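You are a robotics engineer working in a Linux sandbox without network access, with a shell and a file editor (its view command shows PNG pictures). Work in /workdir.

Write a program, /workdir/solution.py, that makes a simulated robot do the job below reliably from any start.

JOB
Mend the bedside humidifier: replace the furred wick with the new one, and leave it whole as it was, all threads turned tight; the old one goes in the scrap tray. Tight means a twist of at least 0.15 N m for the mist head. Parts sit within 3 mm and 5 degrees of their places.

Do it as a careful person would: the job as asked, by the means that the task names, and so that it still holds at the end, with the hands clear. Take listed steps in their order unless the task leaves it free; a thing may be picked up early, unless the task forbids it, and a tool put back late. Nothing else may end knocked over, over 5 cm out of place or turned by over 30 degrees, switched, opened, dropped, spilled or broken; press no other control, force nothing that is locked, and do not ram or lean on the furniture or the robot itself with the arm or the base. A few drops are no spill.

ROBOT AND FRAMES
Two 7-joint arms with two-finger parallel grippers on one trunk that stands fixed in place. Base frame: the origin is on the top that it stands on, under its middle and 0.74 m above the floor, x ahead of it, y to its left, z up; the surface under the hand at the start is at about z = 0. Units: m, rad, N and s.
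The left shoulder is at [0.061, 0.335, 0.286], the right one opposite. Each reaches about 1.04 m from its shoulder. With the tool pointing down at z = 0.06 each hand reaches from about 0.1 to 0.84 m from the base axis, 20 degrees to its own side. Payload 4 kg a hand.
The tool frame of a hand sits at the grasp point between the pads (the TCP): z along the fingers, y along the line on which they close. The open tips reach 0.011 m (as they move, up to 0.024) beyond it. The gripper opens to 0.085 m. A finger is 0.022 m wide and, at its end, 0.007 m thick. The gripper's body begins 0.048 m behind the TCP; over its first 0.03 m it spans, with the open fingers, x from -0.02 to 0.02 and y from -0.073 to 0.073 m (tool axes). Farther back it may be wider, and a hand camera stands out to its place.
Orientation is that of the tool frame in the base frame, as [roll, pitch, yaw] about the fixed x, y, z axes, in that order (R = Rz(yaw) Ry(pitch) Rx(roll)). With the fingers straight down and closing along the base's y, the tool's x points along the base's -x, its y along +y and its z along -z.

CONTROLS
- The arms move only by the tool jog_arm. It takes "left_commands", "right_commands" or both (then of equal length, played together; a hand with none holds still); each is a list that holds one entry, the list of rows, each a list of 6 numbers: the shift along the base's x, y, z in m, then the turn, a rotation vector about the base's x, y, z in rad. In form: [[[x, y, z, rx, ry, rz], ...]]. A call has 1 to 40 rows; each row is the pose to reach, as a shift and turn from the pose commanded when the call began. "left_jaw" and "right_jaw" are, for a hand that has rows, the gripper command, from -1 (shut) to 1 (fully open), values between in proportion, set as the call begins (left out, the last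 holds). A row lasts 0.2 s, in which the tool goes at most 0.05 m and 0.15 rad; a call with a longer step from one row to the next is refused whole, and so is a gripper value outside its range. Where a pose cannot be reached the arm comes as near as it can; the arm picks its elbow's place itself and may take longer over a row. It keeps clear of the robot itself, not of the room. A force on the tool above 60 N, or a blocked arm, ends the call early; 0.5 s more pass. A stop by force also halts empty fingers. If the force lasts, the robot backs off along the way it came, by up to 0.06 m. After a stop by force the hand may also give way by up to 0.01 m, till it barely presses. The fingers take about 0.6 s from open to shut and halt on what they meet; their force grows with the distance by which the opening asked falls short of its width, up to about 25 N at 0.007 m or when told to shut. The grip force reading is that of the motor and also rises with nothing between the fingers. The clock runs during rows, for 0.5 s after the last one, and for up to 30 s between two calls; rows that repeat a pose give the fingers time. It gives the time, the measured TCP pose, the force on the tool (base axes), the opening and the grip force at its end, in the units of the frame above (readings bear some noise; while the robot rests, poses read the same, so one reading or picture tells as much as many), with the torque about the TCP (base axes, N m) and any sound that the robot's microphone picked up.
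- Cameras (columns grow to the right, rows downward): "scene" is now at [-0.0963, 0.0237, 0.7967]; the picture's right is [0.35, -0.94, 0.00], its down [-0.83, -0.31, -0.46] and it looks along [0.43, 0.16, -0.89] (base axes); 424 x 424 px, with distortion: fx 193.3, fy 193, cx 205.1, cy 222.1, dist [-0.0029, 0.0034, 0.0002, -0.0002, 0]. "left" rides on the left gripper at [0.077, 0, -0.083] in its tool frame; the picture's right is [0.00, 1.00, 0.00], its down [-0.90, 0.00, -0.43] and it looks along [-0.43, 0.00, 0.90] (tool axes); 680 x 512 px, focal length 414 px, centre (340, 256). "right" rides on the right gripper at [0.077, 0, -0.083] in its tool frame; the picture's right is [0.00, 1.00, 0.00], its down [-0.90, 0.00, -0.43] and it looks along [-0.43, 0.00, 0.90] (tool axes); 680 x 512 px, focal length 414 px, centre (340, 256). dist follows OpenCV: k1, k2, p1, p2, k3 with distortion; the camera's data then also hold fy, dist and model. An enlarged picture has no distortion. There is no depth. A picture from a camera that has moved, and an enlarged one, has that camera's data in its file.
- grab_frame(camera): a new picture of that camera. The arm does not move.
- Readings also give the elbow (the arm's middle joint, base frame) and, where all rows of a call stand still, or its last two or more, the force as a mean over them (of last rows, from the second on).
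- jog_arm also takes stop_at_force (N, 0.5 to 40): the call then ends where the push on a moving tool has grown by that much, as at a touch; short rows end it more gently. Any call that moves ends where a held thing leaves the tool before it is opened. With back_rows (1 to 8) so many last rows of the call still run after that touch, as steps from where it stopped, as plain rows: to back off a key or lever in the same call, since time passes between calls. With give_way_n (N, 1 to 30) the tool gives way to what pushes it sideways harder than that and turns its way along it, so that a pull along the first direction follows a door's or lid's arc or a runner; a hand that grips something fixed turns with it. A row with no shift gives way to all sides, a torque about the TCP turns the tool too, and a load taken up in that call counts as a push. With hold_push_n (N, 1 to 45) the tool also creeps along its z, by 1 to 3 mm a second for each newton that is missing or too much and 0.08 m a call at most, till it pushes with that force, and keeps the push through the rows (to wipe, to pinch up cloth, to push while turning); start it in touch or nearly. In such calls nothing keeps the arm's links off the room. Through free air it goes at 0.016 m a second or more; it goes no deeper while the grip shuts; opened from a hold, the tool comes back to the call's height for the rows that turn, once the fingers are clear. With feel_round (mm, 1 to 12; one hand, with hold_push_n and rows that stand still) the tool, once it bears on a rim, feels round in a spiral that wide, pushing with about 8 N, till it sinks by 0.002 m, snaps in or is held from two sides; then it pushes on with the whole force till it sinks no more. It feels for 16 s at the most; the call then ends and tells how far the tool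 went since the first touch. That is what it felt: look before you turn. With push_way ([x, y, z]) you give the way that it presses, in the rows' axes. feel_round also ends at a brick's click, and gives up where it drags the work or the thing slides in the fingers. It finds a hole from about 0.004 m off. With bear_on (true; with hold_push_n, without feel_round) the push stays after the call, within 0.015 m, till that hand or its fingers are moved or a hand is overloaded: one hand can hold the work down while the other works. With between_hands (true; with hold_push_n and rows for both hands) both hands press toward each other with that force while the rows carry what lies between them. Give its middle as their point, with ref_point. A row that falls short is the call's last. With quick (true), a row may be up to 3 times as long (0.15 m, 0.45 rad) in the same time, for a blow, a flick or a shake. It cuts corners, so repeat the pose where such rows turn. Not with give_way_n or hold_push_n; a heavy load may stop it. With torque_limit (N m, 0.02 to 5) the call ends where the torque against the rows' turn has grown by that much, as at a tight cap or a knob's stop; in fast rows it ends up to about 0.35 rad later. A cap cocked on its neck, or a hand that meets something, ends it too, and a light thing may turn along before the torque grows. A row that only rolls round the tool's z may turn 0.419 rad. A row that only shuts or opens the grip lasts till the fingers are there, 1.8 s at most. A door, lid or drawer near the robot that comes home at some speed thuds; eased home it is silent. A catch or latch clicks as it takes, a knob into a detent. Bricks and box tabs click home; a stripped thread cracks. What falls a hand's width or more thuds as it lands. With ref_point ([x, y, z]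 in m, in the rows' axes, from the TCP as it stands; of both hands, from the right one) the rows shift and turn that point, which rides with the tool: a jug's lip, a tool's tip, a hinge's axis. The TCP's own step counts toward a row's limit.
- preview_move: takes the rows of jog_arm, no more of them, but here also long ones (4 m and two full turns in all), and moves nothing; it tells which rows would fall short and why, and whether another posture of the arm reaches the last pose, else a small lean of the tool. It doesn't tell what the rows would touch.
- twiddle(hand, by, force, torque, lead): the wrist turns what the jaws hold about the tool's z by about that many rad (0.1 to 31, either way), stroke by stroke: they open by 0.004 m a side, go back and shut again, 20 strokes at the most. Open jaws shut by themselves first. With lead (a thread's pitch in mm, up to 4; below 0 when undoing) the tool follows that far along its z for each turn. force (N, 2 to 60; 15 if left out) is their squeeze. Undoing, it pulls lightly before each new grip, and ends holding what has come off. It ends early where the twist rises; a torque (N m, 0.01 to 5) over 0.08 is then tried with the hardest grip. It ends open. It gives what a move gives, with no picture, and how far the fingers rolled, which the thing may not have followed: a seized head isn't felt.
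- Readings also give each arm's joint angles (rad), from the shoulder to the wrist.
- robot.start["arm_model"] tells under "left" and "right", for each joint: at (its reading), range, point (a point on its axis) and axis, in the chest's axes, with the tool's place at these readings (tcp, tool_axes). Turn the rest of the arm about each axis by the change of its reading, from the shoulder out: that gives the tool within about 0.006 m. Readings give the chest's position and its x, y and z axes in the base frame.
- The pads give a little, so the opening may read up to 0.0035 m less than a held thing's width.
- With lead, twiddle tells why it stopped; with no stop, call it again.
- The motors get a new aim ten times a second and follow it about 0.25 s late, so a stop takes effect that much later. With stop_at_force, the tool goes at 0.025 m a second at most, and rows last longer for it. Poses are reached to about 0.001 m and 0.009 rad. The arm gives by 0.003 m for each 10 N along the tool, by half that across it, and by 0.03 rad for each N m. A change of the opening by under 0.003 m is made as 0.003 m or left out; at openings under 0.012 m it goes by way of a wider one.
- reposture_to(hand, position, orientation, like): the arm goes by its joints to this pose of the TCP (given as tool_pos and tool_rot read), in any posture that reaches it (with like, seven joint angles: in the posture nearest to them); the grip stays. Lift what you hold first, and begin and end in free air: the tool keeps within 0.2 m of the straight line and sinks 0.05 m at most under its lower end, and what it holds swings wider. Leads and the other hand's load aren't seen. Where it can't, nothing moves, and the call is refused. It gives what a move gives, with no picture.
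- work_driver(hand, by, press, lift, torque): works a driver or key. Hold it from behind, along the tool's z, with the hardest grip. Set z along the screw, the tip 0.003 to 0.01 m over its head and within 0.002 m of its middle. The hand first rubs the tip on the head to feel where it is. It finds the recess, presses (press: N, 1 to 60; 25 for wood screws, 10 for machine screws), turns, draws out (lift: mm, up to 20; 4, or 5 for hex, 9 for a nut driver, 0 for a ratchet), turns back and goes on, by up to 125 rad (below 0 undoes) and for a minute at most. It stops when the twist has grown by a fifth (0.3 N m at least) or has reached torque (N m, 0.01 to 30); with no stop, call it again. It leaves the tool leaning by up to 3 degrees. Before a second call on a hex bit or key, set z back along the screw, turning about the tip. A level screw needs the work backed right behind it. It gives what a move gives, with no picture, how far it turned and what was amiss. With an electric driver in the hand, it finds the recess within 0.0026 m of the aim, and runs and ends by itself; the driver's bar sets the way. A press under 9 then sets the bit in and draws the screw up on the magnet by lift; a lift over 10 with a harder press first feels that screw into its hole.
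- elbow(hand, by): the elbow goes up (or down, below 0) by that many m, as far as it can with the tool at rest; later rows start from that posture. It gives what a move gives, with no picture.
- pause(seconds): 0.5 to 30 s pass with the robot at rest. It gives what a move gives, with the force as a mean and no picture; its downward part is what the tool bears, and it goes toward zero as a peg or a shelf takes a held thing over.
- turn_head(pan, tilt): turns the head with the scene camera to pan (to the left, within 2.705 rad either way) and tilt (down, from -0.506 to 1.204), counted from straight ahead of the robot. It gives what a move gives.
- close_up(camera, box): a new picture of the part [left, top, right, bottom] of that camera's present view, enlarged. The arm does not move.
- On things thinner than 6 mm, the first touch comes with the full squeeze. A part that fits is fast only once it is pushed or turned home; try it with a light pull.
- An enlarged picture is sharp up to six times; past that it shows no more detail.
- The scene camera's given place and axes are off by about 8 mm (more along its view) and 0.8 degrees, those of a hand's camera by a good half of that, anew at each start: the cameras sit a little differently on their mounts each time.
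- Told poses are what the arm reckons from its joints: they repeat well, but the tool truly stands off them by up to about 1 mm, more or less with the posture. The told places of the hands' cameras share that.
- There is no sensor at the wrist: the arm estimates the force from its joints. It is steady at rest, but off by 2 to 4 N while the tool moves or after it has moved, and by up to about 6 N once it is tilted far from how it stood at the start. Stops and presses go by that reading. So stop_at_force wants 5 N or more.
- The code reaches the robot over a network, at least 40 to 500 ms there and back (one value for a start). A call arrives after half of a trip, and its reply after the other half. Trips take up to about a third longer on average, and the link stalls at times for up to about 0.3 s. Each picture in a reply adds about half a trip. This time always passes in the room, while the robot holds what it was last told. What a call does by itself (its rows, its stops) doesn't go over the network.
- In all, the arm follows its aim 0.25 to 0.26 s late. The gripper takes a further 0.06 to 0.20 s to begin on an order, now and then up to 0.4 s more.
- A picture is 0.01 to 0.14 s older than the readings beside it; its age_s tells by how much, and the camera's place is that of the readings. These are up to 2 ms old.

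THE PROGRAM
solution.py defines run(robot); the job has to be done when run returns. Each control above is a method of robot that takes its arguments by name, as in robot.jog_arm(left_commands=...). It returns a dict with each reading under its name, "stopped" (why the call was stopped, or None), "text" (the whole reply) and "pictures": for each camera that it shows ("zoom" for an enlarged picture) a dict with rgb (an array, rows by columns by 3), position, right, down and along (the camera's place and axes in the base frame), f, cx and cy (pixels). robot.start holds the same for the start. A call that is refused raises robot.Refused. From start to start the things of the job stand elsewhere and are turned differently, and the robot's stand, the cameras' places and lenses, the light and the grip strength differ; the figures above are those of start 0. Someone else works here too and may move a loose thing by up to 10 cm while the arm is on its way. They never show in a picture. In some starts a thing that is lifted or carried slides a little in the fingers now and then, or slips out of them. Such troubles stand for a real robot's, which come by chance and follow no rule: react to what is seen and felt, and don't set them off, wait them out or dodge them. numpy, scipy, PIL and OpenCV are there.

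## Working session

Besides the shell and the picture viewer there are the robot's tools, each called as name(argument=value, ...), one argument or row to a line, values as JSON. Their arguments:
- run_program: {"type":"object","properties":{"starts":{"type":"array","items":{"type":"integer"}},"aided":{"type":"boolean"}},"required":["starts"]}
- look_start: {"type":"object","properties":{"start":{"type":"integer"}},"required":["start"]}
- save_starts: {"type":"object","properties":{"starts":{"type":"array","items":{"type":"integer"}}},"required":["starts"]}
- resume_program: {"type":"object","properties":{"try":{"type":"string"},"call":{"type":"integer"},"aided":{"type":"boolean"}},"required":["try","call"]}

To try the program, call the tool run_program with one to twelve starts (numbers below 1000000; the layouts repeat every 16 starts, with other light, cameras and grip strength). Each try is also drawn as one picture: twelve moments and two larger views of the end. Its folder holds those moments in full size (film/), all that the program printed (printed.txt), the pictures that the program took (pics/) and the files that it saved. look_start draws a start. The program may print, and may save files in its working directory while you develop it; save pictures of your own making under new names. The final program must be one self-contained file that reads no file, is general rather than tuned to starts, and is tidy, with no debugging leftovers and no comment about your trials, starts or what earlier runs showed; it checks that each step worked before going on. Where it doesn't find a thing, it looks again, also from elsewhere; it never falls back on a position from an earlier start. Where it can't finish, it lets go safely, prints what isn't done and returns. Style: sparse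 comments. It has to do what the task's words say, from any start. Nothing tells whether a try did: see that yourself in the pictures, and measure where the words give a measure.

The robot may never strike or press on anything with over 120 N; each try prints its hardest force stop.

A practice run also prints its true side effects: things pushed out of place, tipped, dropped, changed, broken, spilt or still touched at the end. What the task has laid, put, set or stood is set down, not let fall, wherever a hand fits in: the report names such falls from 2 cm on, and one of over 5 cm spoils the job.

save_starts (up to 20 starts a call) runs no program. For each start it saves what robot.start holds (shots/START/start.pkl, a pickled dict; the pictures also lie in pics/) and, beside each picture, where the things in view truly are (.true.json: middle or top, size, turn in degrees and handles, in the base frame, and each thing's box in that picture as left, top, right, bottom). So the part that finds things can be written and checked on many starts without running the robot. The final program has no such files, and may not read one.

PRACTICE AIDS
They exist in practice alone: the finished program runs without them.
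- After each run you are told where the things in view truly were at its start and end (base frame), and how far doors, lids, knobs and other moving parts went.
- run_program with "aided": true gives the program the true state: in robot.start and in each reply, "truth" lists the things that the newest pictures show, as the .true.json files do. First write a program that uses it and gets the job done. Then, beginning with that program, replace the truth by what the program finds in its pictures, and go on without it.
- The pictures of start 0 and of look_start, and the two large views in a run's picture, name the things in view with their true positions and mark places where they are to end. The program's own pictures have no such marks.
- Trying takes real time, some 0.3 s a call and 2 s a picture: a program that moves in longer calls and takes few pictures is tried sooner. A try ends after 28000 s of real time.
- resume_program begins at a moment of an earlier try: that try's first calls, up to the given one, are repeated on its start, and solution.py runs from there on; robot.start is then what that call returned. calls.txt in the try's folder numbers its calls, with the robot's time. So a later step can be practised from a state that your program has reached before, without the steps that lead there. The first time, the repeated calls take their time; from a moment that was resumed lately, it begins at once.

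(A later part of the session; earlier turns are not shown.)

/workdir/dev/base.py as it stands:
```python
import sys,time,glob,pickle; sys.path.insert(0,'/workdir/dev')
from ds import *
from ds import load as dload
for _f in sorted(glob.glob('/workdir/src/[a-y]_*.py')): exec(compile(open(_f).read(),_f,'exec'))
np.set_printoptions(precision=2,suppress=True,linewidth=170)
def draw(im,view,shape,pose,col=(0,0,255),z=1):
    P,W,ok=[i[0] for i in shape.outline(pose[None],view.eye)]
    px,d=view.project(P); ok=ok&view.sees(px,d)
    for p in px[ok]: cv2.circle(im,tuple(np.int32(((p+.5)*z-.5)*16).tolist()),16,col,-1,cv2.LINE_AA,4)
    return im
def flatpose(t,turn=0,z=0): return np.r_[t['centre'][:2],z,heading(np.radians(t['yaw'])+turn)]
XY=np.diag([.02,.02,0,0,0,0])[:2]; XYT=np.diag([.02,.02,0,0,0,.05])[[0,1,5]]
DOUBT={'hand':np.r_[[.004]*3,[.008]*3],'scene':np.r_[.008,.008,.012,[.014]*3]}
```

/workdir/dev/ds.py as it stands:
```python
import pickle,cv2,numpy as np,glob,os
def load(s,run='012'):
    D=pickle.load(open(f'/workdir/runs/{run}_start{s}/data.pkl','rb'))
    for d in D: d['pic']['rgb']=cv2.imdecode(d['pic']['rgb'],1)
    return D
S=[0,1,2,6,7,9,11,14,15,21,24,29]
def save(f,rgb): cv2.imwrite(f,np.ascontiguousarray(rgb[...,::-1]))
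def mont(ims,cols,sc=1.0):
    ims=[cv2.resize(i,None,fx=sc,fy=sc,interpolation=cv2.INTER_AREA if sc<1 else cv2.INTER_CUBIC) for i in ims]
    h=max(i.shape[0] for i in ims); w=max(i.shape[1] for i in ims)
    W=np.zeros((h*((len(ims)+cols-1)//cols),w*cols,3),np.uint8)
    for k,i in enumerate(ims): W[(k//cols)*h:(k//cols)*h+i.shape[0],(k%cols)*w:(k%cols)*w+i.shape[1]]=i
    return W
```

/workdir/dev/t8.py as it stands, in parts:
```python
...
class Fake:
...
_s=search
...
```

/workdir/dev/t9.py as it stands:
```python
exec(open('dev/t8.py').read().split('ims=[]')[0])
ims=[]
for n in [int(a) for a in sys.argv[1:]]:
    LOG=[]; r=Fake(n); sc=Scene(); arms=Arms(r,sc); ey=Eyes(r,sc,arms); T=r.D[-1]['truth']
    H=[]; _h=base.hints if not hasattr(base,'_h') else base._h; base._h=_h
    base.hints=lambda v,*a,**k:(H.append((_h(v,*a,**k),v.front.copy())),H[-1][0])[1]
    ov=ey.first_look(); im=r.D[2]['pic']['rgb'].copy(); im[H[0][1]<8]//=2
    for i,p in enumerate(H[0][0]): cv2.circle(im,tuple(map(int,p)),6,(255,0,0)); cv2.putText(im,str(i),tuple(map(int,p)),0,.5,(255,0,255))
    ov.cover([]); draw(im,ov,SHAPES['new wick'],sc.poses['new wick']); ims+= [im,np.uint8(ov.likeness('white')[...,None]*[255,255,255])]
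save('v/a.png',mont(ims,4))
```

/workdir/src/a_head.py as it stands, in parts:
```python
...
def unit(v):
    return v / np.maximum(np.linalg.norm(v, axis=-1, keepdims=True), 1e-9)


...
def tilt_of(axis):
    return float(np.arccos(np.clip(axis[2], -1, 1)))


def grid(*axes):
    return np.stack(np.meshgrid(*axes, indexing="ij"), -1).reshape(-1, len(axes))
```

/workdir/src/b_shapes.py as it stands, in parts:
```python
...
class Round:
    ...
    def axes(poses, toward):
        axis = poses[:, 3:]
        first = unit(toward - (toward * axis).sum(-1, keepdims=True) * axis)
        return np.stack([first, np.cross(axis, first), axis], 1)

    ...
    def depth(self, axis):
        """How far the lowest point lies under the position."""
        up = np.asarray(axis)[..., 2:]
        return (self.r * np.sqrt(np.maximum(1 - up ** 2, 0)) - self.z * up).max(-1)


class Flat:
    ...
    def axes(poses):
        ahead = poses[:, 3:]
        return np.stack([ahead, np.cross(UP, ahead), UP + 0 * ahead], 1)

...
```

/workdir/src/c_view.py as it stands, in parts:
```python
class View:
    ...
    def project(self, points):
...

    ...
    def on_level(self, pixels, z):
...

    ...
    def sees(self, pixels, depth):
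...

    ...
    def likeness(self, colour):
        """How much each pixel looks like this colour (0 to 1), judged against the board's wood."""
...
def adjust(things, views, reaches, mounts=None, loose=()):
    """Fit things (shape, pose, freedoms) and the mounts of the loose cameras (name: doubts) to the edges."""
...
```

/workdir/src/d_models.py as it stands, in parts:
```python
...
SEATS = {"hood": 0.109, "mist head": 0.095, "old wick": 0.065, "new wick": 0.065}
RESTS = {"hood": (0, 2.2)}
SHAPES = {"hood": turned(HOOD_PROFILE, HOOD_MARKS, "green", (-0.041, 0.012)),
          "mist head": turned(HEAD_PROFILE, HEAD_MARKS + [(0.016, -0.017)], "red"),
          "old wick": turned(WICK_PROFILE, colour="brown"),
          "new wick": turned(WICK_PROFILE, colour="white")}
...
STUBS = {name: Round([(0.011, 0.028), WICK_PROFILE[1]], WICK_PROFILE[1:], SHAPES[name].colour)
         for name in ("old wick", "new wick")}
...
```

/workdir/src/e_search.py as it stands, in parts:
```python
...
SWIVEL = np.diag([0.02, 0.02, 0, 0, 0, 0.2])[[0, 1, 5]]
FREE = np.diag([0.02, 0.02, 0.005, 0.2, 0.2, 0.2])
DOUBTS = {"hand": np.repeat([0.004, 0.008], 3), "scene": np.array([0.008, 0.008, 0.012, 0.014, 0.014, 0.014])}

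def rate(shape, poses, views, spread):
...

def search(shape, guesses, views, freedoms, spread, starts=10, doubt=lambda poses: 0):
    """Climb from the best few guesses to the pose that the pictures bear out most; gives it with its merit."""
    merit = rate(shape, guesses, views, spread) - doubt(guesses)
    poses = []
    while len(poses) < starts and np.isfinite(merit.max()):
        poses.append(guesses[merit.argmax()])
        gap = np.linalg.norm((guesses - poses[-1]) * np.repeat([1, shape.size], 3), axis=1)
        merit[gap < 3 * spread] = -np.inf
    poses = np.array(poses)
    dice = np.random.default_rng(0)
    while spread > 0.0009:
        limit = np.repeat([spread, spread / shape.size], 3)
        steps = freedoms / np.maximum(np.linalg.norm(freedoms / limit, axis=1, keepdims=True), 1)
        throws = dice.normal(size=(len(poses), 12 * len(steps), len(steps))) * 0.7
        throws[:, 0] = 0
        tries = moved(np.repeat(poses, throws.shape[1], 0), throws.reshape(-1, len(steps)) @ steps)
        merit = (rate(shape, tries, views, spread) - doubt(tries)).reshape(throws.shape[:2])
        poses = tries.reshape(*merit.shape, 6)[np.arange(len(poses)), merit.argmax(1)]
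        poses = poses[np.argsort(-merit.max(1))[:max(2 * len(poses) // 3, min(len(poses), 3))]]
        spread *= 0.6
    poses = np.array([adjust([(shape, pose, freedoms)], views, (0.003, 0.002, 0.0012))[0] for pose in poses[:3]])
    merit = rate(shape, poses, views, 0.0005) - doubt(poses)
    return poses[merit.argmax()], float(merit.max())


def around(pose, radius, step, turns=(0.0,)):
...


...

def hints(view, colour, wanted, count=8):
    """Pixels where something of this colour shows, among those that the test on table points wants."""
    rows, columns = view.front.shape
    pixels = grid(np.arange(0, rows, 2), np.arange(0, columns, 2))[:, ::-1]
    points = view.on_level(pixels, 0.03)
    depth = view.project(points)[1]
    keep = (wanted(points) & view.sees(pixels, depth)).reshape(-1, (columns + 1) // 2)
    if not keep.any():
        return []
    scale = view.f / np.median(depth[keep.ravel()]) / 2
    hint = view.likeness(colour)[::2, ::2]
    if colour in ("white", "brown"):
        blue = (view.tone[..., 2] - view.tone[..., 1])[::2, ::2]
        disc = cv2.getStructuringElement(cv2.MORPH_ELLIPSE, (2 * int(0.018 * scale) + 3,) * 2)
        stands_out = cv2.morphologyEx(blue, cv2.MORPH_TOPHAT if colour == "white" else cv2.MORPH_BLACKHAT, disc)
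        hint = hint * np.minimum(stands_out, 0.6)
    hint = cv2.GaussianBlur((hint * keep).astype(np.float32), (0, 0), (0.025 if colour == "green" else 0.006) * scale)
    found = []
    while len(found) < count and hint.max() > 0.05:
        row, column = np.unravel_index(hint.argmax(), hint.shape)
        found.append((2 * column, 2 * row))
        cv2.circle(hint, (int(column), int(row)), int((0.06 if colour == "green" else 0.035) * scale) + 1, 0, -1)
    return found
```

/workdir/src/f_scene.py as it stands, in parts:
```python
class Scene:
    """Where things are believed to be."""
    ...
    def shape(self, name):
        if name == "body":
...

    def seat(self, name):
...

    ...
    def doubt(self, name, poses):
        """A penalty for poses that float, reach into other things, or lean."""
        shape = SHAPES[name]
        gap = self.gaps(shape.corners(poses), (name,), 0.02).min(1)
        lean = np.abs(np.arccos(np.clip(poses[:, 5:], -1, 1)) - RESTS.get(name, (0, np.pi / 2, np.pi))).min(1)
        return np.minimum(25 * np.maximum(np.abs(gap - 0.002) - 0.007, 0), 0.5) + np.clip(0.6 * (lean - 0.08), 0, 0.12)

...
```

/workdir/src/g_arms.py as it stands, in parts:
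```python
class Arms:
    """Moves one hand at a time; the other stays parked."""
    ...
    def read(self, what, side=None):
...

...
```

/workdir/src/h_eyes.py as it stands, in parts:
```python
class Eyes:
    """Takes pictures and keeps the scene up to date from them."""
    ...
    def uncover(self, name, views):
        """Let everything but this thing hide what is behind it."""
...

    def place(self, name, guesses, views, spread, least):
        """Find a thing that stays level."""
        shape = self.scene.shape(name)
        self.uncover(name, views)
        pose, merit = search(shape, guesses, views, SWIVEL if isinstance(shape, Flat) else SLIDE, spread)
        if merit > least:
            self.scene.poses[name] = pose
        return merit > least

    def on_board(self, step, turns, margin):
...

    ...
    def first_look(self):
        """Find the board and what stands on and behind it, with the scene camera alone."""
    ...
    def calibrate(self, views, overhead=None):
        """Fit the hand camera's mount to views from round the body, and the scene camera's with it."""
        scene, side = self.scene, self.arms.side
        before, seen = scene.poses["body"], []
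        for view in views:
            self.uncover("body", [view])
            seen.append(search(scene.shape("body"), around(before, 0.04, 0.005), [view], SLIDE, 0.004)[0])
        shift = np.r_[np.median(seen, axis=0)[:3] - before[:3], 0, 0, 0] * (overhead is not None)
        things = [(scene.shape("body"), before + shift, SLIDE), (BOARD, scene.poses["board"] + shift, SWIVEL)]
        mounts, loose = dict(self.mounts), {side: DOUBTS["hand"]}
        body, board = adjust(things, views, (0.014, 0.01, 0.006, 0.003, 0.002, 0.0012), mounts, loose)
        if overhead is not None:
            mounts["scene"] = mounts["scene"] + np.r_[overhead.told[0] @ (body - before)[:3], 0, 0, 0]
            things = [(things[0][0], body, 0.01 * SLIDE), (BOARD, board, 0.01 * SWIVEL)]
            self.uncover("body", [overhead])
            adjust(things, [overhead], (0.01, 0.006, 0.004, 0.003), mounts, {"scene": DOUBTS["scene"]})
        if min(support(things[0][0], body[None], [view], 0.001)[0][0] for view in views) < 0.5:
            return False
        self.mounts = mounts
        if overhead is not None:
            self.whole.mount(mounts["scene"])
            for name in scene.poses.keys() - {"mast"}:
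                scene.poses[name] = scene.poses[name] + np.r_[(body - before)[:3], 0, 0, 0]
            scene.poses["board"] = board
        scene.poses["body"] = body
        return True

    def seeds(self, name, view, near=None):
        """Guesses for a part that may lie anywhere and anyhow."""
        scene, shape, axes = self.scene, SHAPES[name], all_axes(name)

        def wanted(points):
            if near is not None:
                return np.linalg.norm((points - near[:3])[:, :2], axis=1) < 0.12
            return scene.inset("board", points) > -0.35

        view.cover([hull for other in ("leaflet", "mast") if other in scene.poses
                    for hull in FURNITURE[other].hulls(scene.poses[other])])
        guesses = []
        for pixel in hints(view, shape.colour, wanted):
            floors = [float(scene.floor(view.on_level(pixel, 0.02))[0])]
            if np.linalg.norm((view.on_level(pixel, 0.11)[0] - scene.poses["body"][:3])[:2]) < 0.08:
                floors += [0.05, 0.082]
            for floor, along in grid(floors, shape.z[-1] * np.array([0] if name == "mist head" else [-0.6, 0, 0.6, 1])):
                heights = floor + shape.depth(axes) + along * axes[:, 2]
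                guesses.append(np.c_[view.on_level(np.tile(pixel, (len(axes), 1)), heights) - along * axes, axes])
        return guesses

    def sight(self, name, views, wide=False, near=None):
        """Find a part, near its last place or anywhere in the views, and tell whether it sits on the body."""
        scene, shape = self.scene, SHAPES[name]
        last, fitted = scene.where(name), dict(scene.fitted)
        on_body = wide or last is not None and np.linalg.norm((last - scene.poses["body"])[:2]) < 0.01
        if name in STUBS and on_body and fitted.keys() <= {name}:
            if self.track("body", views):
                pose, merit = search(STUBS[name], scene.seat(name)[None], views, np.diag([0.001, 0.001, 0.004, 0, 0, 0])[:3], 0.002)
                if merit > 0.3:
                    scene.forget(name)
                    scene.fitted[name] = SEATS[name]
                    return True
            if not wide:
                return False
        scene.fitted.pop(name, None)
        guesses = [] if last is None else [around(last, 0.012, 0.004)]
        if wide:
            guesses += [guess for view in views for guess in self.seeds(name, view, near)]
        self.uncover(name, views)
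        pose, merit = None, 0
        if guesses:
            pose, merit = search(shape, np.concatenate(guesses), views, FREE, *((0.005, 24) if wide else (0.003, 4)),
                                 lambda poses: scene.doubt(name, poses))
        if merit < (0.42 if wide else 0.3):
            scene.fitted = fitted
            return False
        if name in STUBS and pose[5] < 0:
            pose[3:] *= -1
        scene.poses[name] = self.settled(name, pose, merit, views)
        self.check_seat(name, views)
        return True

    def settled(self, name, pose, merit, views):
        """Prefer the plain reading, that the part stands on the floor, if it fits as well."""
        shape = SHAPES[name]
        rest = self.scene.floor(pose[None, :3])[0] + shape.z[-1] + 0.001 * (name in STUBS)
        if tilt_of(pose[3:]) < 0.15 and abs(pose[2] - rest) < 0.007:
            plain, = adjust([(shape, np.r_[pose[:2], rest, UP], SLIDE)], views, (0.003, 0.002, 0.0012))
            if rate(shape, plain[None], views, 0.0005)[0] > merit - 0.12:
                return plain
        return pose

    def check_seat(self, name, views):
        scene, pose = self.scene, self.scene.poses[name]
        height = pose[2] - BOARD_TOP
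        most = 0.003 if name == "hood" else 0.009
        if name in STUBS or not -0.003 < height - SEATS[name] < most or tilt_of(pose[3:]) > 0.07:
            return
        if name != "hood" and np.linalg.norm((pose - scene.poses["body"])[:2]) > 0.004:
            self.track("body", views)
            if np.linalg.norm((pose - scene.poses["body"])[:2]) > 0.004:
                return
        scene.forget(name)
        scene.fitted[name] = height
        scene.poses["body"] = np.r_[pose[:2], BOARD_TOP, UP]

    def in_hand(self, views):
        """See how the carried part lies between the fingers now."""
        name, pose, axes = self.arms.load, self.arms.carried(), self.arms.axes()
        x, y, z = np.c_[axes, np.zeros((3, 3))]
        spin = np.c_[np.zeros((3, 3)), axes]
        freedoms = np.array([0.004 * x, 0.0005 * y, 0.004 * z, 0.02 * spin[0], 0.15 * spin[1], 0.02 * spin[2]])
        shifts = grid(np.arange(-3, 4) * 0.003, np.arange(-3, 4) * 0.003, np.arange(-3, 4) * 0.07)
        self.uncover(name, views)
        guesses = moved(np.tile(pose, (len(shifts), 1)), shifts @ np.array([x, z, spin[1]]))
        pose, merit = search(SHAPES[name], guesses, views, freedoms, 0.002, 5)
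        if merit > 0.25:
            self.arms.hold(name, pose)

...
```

```bash
cd /workdir && python - <<'EOF'
import re
p='src/e_search.py'; s=open(p).read()
old=s[s.index('def search('):s.index('    dice = ')]
new='''def best_few(shape, guesses, views, spread, count, doubt):
    merit = rate(shape, guesses, views, spread) - doubt(guesses)
    poses = []
    while len(poses) < count and np.isfinite(merit.max()):
        poses.append(guesses[merit.argmax()])
        gap = np.linalg.norm((guesses - poses[-1]) * np.repeat([1, shape.size], 3), axis=1)
        merit[gap < 3 * spread] = -np.inf
    return poses


def search(shape, groups, views, freedoms, spread, starts=10, doubt=lambda poses: 0):
    """Climb from the best guesses of each group to the pose that the pictures bear out most; gives it with its merit."""
    poses = np.array([pose for guesses in groups for pose in best_few(shape, guesses, views, spread, starts, doubt)])
'''
s=s.replace(old,new)
old=s[s.index('def hints('):]
new='''def hints(view, colour, wanted, count=8):
    """Pixels where something of this colour shows, among those that the test on table points wants."""
    rows, columns = view.front.shape
    pixels = grid(np.arange(0, rows, 2), np.arange(0, columns, 2))[:, ::-1]
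    points = view.on_level(pixels, 0.03)
    keep = (wanted(points) & view.sees(pixels, 8.0)).reshape(-1, (columns + 1) // 2)
    if not keep.any():
        return []
    scale = view.f / np.median(view.project(points[keep.ravel()])[1]) / 2
    hint = view.likeness(colour)[::2, ::2]
    if colour in ("white", "brown"):
        blue = (view.tone[..., 2] - view.tone[..., 1])[::2, ::2]
        narrow, wide = (cv2.getStructuringElement(cv2.MORPH_ELLIPSE, (2 * int(r * scale) + 1,) * 2) for r in (0.006, 0.024))
        blue = cv2.morphologyEx(blue if colour == "white" else -blue, cv2.MORPH_OPEN, narrow)
        hint = hint * np.minimum(cv2.morphologyEx(blue, cv2.MORPH_TOPHAT, wide), 0.6)
    hint = cv2.GaussianBlur((hint * keep).astype(np.float32), (0, 0), (0.025 if colour == "green" else 0.006) * scale)
    found = []
    while len(found) < count and hint.max() > 0.05:
        row, column = np.unravel_index(hint.argmax(), hint.shape)
        found.append((2 * column, 2 * row))
        cv2.circle(hint, (int(column), int(row)), int((0.06 if colour == "green" else 0.035) * scale) + 1, 0, -1)
    return found

'''
s=s.replace(old,new)
open(p,'w').write(s)
p='src/h_eyes.py'; s=open(p).read()
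s=s.replace('search(shape, guesses, views, SWIVEL if','search(shape, [guesses], views, SWIVEL if')
s=s.replace('search(scene.shape("body"), around(before, 0.04, 0.005), [view]','search(scene.shape("body"), [around(before, 0.04, 0.005)], [view]')
s=s.replace('search(STUBS[name], scene.seat(name)[None], views,','search(STUBS[name], [scene.seat(name)[None]], views,')
s=s.replace('search(SHAPES[name], guesses, views, freedoms, 0.002, 5)','search(SHAPES[name], [guesses], views, freedoms, 0.002, 5)')
old=s[s.index('        guesses = []\n        for pixel in hints'):s.index('    def sight(')]
new='''        groups = []
        for pixel in hints(view, shape.colour, wanted):
            floors, guesses = [float(scene.floor(view.on_level(pixel, 0.02))[0])], []
            if np.linalg.norm((view.on_level(pixel, 0.11)[0] - scene.poses["body"][:3])[:2]) < 0.08:
                floors += [0.05, 0.082]
            for floor, along in grid(floors, shape.z[-1] * np.array([0] if name == "mist head" else [-0.6, 0, 0.6, 1])):
                heights = floor + shape.depth(axes) + along * axes[:, 2]
                guesses.append(np.c_[view.on_level(np.tile(pixel, (len(axes), 1)), heights) - along * axes, axes])
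            groups.append(np.concatenate(guesses))
        return groups

    def standing(self, name, near=None):
        """Guesses for a part that stands upright."""
        guesses = self.on_board(0.007, (0.0,), 0.1) if near is None else around(near, 0.12, 0.005)
        guesses[:, 2] = self.scene.floor(guesses[:, :3]) + SHAPES[name].z[-1]
        guesses[:, 3:] = UP
        return guesses

'''
s=s.replace(old,new)
old=s[s.index('        guesses = [] if last is None'):s.index('            scene.fitted = fitted\n            return False')]
new='''        groups = [] if last is None else [around(last, 0.012, 0.004)]
        if wide:
            groups += [self.standing(name, near)] + [group for view in views for group in self.seeds(name, view, near)]
        self.uncover(name, views)
        pose, merit = search(shape, groups, views, FREE, 0.005 if wide else 0.003, 3, lambda poses: scene.doubt(name, poses))
        if merit < (0.45 if wide else 0.3):
'''
s=s.replace(old,new)
open(p,'w').write(s)
EOF
sed -i 's/ey.sight(.new wick.,\[ov\]+V)/"new wick" in sc.poses and ey.sight("new wick",[ov]+V)/' dev/t8.py; time python dev/t8.py
```

```text
0 board=6.3 body=7.5 tray=6.5 leaflet=3.4 new wick=6.6 ['0.89/0.7s', '0.74/0.4s', '0.73/0.3s', '0.94/0.5s', '0.65/0.5s']
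    True board=1.1 body=0.7 tray=3.5 leaflet=6.2 new wick=2.2 ['0.91/0.1s', '0.39/0.1s', '0.32/0.1s', '0.38/0.1s', '0.96/0.1s', '0.75/0.2s', '0.67/0.2s', '0.60/0.1s']
1 board=9.9 body=8.8 tray=10.4 leaflet=12.5 new wick=9.0 ['0.80/0.6s', '0.55/0.4s', '0.75/0.3s', '0.94/0.5s', '0.60/0.5s']
    True board=0.8 body=0.9 tray=3.2 leaflet=2.9 new wick=1.1 ['0.92/0.1s', '0.45/0.1s', '0.44/0.1s', '0.48/0.1s', '0.97/0.1s', '0.76/0.3s', '0.72/0.2s', '0.62/0.1s']
2 board=17.1 body=18.5 tray=17.7 leaflet=21.9 new wick=NONE ['0.87/0.6s', '0.53/0.3s', '0.74/0.3s', '0.95/0.4s', '0.35/0.5s']
    True board=0.6 body=1.1 tray=2.1 leaflet=6.6 new wick=NONE ['0.92/0.1s', '0.68/0.1s', '0.65/0.1s', '0.70/0.1s', '0.96/0.1s', '0.69/0.2s', '0.64/0.1s']
6 board=7.1 body=6.6 tray=7.4 leaflet=7.8 new wick=6.8 ['0.74/0.6s', '0.53/0.4s', '0.74/0.3s', '0.94/0.5s', '0.70/0.5s']
    True board=1.7 body=0.3 tray=2.6 leaflet=2.4 new wick=2.2 ['0.92/0.1s', '0.68/0.1s', '0.70/0.1s', '0.72/0.1s', '0.92/0.1s', '0.80/0.2s', '0.69/0.2s', '0.58/0.2s']
7 board=14.7 body=8.6 tray=23.2 leaflet=16.5 new wick=8.1 ['0.77/0.6s', '0.57/0.4s', '0.68/0.3s', '0.95/0.5s', '0.70/0.6s']
    True board=1.0 body=1.0 tray=1.2 leaflet=9.7 new wick=0.4 ['0.90/0.1s', '0.71/0.1s', '0.65/0.1s', '0.71/0.1s', '0.96/0.2s', '0.76/0.3s', '0.73/0.2s', '0.62/0.1s']
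9 board=7.2 body=7.3 tray=9.9 leaflet=10.1 new wick=5.7 ['0.59/0.6s', '0.54/0.4s', '0.73/0.3s', '0.92/0.5s', '0.69/0.5s']
    True board=1.5 body=0.9 tray=2.1 leaflet=2.9 new wick=1.5 ['0.79/0.1s', '0.35/0.1s', '0.22/0.1s', '0.32/0.1s', '0.93/0.1s', '0.74/0.3s', '0.60/0.2s', '0.59/0.1s']
11 board=3.4 body=3.6 tray=0.6 leaflet=2.4 new wick=2.4 ['0.92/0.7s', '0.65/0.4s', '0.79/0.3s', '0.95/0.5s', '0.72/0.5s']
    True board=0.9 body=0.9 tray=2.3 leaflet=2.5 new wick=1.0 ['0.93/0.1s', '0.76/0.1s', '0.74/0.1s', '0.76/0.1s', '0.97/0.1s', '0.79/0.3s', '0.74/0.2s', '0.62/0.1s']
14 board=22.2 body=15.3 tray=25.2 leaflet=24.3 new wick=15.1 ['0.93/0.6s', '0.75/0.4s', '0.66/0.2s', '0.94/0.4s', '0.66/0.5s']
    True board=0.3 body=0.4 tray=2.0 leaflet=9.8 new wick=1.2 ['0.84/0.1s', '0.33/0.1s', '0.27/0.1s', '0.31/0.1s', '0.96/0.2s', '0.79/0.3s', '0.65/0.2s', '0.62/0.1s']
15 board=12.6 body=11.9 tray=14.0 leaflet=11.3 new wick=13.5 ['0.82/0.6s', '0.57/0.4s', '0.70/0.3s', '0.88/0.5s', '0.72/0.5s']
    True board=0.1 body=0.9 tray=2.9 leaflet=0.9 new wick=1.2 ['0.92/0.1s', '0.74/0.1s', '0.67/0.1s', '0.70/0.1s', '0.97/0.1s', '0.76/0.2s', '0.69/0.1s', '0.64/0.1s']
21 board=7.8 body=7.1 tray=8.6 leaflet=8.6 new wick=28.3 ['0.83/0.6s', '0.57/0.4s', '0.76/0.3s', '0.94/0.5s', '0.66/0.5s']
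    True board=1.1 body=1.0 tray=0.5 leaflet=2.5 new wick=24.6 ['0.84/0.1s', '0.35/0.1s', '0.32/0.1s', '0.37/0.1s', '0.97/0.1s', '0.16/0.3s', '0.72/0.1s', '0.60/0.1s']
24 board=12.8 body=12.9 tray=12.3 leaflet=12.1 new wick=12.3 ['0.90/0.6s', '0.75/0.4s', '0.74/0.3s', '0.95/0.5s', '0.70/0.5s']
    True board=1.0 body=0.9 tray=2.0 leaflet=0.4 new wick=1.3 ['0.85/0.1s', '0.51/0.1s', '0.50/0.1s', '0.62/0.1s', '0.95/0.1s', '0.29/0.2s', '0.69/0.1s', '0.63/0.1s']
29 board=3.7 body=3.7 tray=2.3 leaflet=6.4 new wick=4.5 ['0.90/0.7s', '0.67/0.4s', '0.80/0.3s', '0.94/0.5s', '0.69/0.5s']
    True board=1.3 body=1.2 tray=2.1 leaflet=2.7 new wick=0.4 ['0.94/0.1s', '0.78/0.1s', '0.70/0.1s', '0.74/0.1s', '0.97/0.1s', '0.81/0.2s', '0.69/0.1s', '0.67/0.1s']
real	0m49.843s
user	0m50.172s
sys	0m0.658s
```

```bash
cd /workdir && sed -i "s/ov.cover(\[\]); draw(im,ov,SHAPES\['new wick'\],sc.poses\['new wick'\]);/ov.cover([]); 'new wick' in sc.poses and draw(im,ov,SHAPES['new wick'],sc.poses['new wick']);/" dev/t9.py && python dev/t9.py 2 21 && python - <<'EOF'
import sys; sys.path.insert(0,'dev')
from ds import *
for d in load(21): print(d['tag'],d['truth'].get('new wick',{}).get('centre'))
EOF
```

```text
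scene [0.206, -0.204, 0.053]
scene1 [0.206, -0.204, 0.053]
scene2 [0.206, -0.204, 0.053]
high [0.206, -0.204, 0.053]
high [0.206, -0.204, 0.053]
cal [0.206, -0.204, 0.053]
cal [0.206, -0.204, 0.053]
cal [0.206, -0.204, 0.053]
cal [0.206, -0.204, 0.053]
scrap tray [0.206, -0.204, 0.053]
new wick [0.206, -0.204, 0.053]
new wick [0.206, -0.204, 0.053]
```

View /workdir/v/a.png

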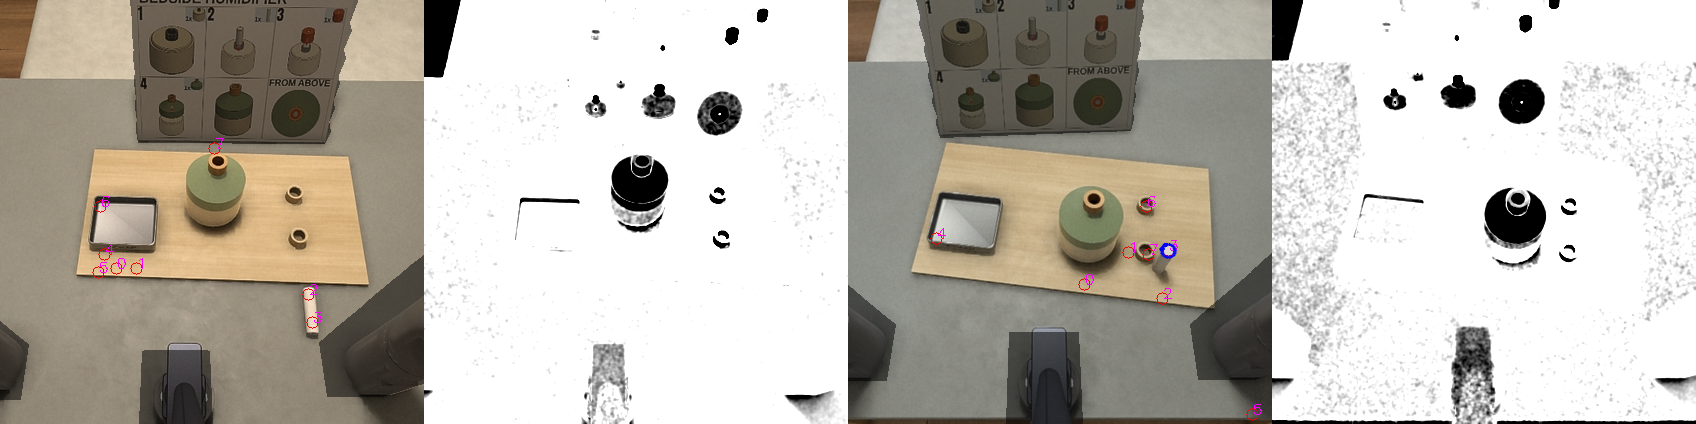

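```bash
cd /workdir && cat > dev/t11.py <<'EOF'
exec(open('dev/t8.py').read().split('ims=[]')[0])
LOG=[]; r=Fake(2); sc=Scene(); arms=Arms(r,sc); ey=Eyes(r,sc,arms); T=r.D[-1]['truth']
ov=ey.first_look(); name='new wick'; sh=SHAPES[name]
G=ey.seeds(name,ov); ey.uncover(name,[ov]); dbt=lambda p: sc.doubt(name,p)
for g in G:
    b=np.array(best_few(sh,g,[ov],0.005,3,dbt)); print(np.c_[b*100,rate(sh,b,[ov],0.005),dbt(b)]); print('  ->',_s(sh,[g],[ov],FREE,0.005,3,dbt))
EOF
python dev/t11.py
```

```text
[[ 24.22  13.95   2.1   -6.82 -99.77   0.     0.33   0.  ]
 [ 24.05  11.44   2.1   -6.82 -99.77   0.     0.31   0.  ]
 [ 23.88   8.92   2.1   -6.82 -99.77   0.     0.29   0.  ]]
  -> (array([ 0.24,  0.15,  0.02,  0.  , -0.99, -0.11]), 0.32847582002783837)
[[ 23.87   5.1    2.1   -6.82 -99.77   0.     0.3    0.  ]
 [ 24.04   7.61   2.1   -6.82 -99.77   0.     0.29   0.  ]
 [ 24.33  11.8    2.1   -6.82 -99.77   0.     0.27   0.  ]]
  -> (array([ 0.24,  0.07,  0.02, -0.02, -1.  , -0.06]), 0.3387603798257879)
[[ 15.89 -24.12   2.55  93.2    0.    36.24   0.71   0.12]
 [ 16.56 -24.85   1.1  100.     0.     0.     0.58   0.  ]
 [ 14.88 -24.85   1.1  100.     0.     0.     0.57   0.  ]]
  -> (array([ 0.16, -0.25,  0.  ,  0.99, -0.  ,  0.12]), 0.6581524001249878)
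[[ 16.21 -24.86   1.1  100.     0.     0.     0.68   0.  ]
 [ 16.18 -25.21   1.1  -99.07  13.62   0.     0.61   0.  ]
 [ 15.88 -24.7    2.55  93.2    0.    36.24   0.7    0.12]]
  -> (array([ 0.16, -0.25,  0.02,  1.  , -0.03,  0.03]), 0.7366087453040223)
[[ 27.51  11.47   2.1   20.35 -97.91   0.     0.4    0.  ]
 [ 27.85  11.56   2.1  -33.49  94.23   0.     0.35   0.  ]
 [ 28.41   9.98   2.1  -33.49  94.23   0.     0.35   0.  ]]
  -> (array([ 0.28,  0.12,  0.03, -0.03, -1.  , -0.06]), 0.43494024019309396)
[[ 23.23  14.82   2.1  -33.49  94.23   0.     0.28   0.  ]
 [ 23.23  14.82   2.1   20.35 -97.91   0.     0.27   0.  ]
 [ 23.52  10.63   2.1   -6.82  99.77   0.     0.25   0.  ]]
  -> (array([ 0.24,  0.15,  0.02,  0.07, -1.  , -0.01]), 0.3186855898282621)
[[ 33.39  15.42   2.5  100.     0.     0.     0.35   0.  ]
 [ 36.74  11.31   2.5   20.35  97.91   0.     0.3    0.  ]
 [ 33.55  16.55   2.5   96.29 -26.98   0.     0.28   0.  ]]
  -> (array([ 0.33,  0.17,  0.04,  0.99, -0.07,  0.1 ]), 0.4379529508996604)
[[ 53.6   -4.36   1.1   -6.82 -99.77   0.     0.54   0.  ]
 [ 53.48  -6.03   1.1   -6.82 -99.77   0.     0.5    0.  ]
 [ 47.17  -3.48   9.3   -6.82 -99.77   0.     0.56   0.1 ]]
  -> (array([ 0.53, -0.04,  0.02,  0.01, -1.  , -0.07]), 0.4508825895748758)
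```

```bash
cd /workdir && cat >> dev/t11.py <<'EOF'
print('combined')
_a=base.adjust
def adj(things,*a,**k):
    r=_a(things,*a,**k); print(things[0][1]*100,rate(sh,things[0][1][None],[ov],0.001),'->',r[0]*100,rate(sh,r[0][None],[ov],0.0005),dbt(r[0][None])); return r
base.adjust=adj
print(_s(sh,[ey.standing(name)]+G,[ov],FREE,0.005,3,dbt))
EOF
python dev/t11.py | sed -n '/combined/,$p'
```

```text
combined
[ 15.99 -24.92   1.04  99.67  -2.16   7.84] [0.82] -> [ 16.46 -25.24  -0.07  96.39   3.93  26.34] [0.85] [0.55]
[ 15.93 -24.79   1.35  99.77  -0.27   6.77] [0.82] -> [ 16.42 -25.2    0.05  96.66   3.81  25.34] [0.85] [0.5]
[ 15.98 -24.81   1.1   99.66  -1.65   8.11] [0.82] -> [ 16.46 -25.24  -0.08  96.7    3.75  25.22] [0.85] [0.53]
(array([ 0.16, -0.25,  0.  ,  0.97,  0.04,  0.25]), 0.34790944339938057)
```

```bash
cd /workdir && python - <<'EOF'
p='src/e_search.py'; s=open(p).read()
s=s.replace('''    poses = np.array([adjust([(shape, pose, freedoms)], views, (0.003, 0.002, 0.0012))[0] for pose in poses[:3]])
    merit = rate(shape, poses, views, 0.0005) - doubt(poses)
''','''    poses = np.array([poses[0]] + [adjust([(shape, pose, freedoms)], views, FINE)[0] for pose in poses[:3]])
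    merit = rate(shape, poses, views, 0.0005) - doubt(poses)
    merit[0] -= 0.05
''')
s=s.replace('''DOUBTS = {''','''FINE = (0.003, 0.002, 0.0012)
DOUBTS = {''')
open(p,'w').write(s)
p='src/f_scene.py'; s=open(p).read()
s=s.replace("RESTS.get(name, (0, np.pi / 2, np.pi))","RESTS[name]").replace("np.clip(0.6 * (lean - 0.08), 0, 0.12)","np.clip(0.5 * (lean - 0.08), 0, 0.22)")
open(p,'w').write(s)
p='src/d_models.py'; s=open(p).read()
s=s.replace('RESTS = {"hood": (0, 2.2)}','RESTS = {name: np.array([0, 2.2] if name == "hood" else [0, np.pi / 2, np.pi]) for name in SEATS}')
open(p,'w').write(s)
p='src/h_eyes.py'; s=open(p).read()
old=s[s.index('    def settled('):s.index('    def check_seat(')]
new='''    def settled(self, name, pose, merit, views):
        """Prefer the plain reading, that the part rests on the floor, if it fits as well."""
        shape, tilt = SHAPES[name], tilt_of(pose[3:])
        rest = RESTS[name][np.abs(RESTS[name] - tilt).argmin()]
        axis = np.sin(rest) * unit(pose[3:] * [1, 1, 0]) + np.cos(rest) * UP
        height = self.scene.floor(pose[None, :3])[0] + shape.depth(axis) + 0.001 * (name in STUBS and rest == 0)
        if abs(tilt - rest) < 0.2 and abs(pose[2] - height) < 0.008:
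            plain, = adjust([(shape, np.r_[pose[:2], height, axis], SWIVEL)], views, (0.005, *FINE))
            if rate(shape, plain[None], views, 0.0005)[0] > merit - 0.12:
                return plain
        return pose

'''
s=s.replace(old,new)
open(p,'w').write(s)
EOF
python dev/t8.py 2 21 0 24
```

```text
2 board=17.1 body=18.5 tray=17.7 leaflet=21.9 new wick=15.1 ['0.87/0.6s', '0.53/0.4s', '0.74/0.3s', '0.95/0.5s', '0.79/0.5s']
    True board=0.6 body=1.1 tray=2.1 leaflet=6.6 new wick=2.3 ['0.92/0.1s', '0.68/0.1s', '0.65/0.1s', '0.70/0.1s', '0.96/0.1s', '0.80/0.3s', '0.69/0.2s', '0.64/0.1s']
21 board=7.8 body=7.1 tray=8.6 leaflet=8.6 new wick=7.8 ['0.83/0.6s', '0.57/0.4s', '0.76/0.3s', '0.94/0.5s', '0.61/0.5s']
    True board=1.1 body=1.0 tray=0.6 leaflet=2.5 new wick=0.8 ['0.84/0.1s', '0.35/0.1s', '0.32/0.1s', '0.37/0.1s', '0.97/0.1s', '0.79/0.3s', '0.72/0.2s', '0.60/0.1s']
0 board=6.3 body=7.5 tray=6.5 leaflet=3.4 new wick=6.5 ['0.89/0.6s', '0.74/0.4s', '0.73/0.3s', '0.94/0.5s', '0.65/0.5s']
    True board=1.1 body=0.7 tray=3.5 leaflet=6.2 new wick=2.2 ['0.91/0.1s', '0.39/0.1s', '0.32/0.1s', '0.38/0.1s', '0.96/0.1s', '0.75/0.2s', '0.67/0.1s', '0.60/0.1s']
24 board=12.8 body=12.9 tray=12.3 leaflet=12.1 new wick=11.9 ['0.90/0.6s', '0.75/0.4s', '0.74/0.3s', '0.95/0.4s', '0.70/0.5s']
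    True board=1.0 body=0.9 tray=2.0 leaflet=0.4 new wick=1.3 ['0.85/0.1s', '0.51/0.1s', '0.50/0.1s', '0.62/0.1s', '0.95/0.1s', '0.29/0.2s', '0.69/0.1s', '0.63/0.1s']
```

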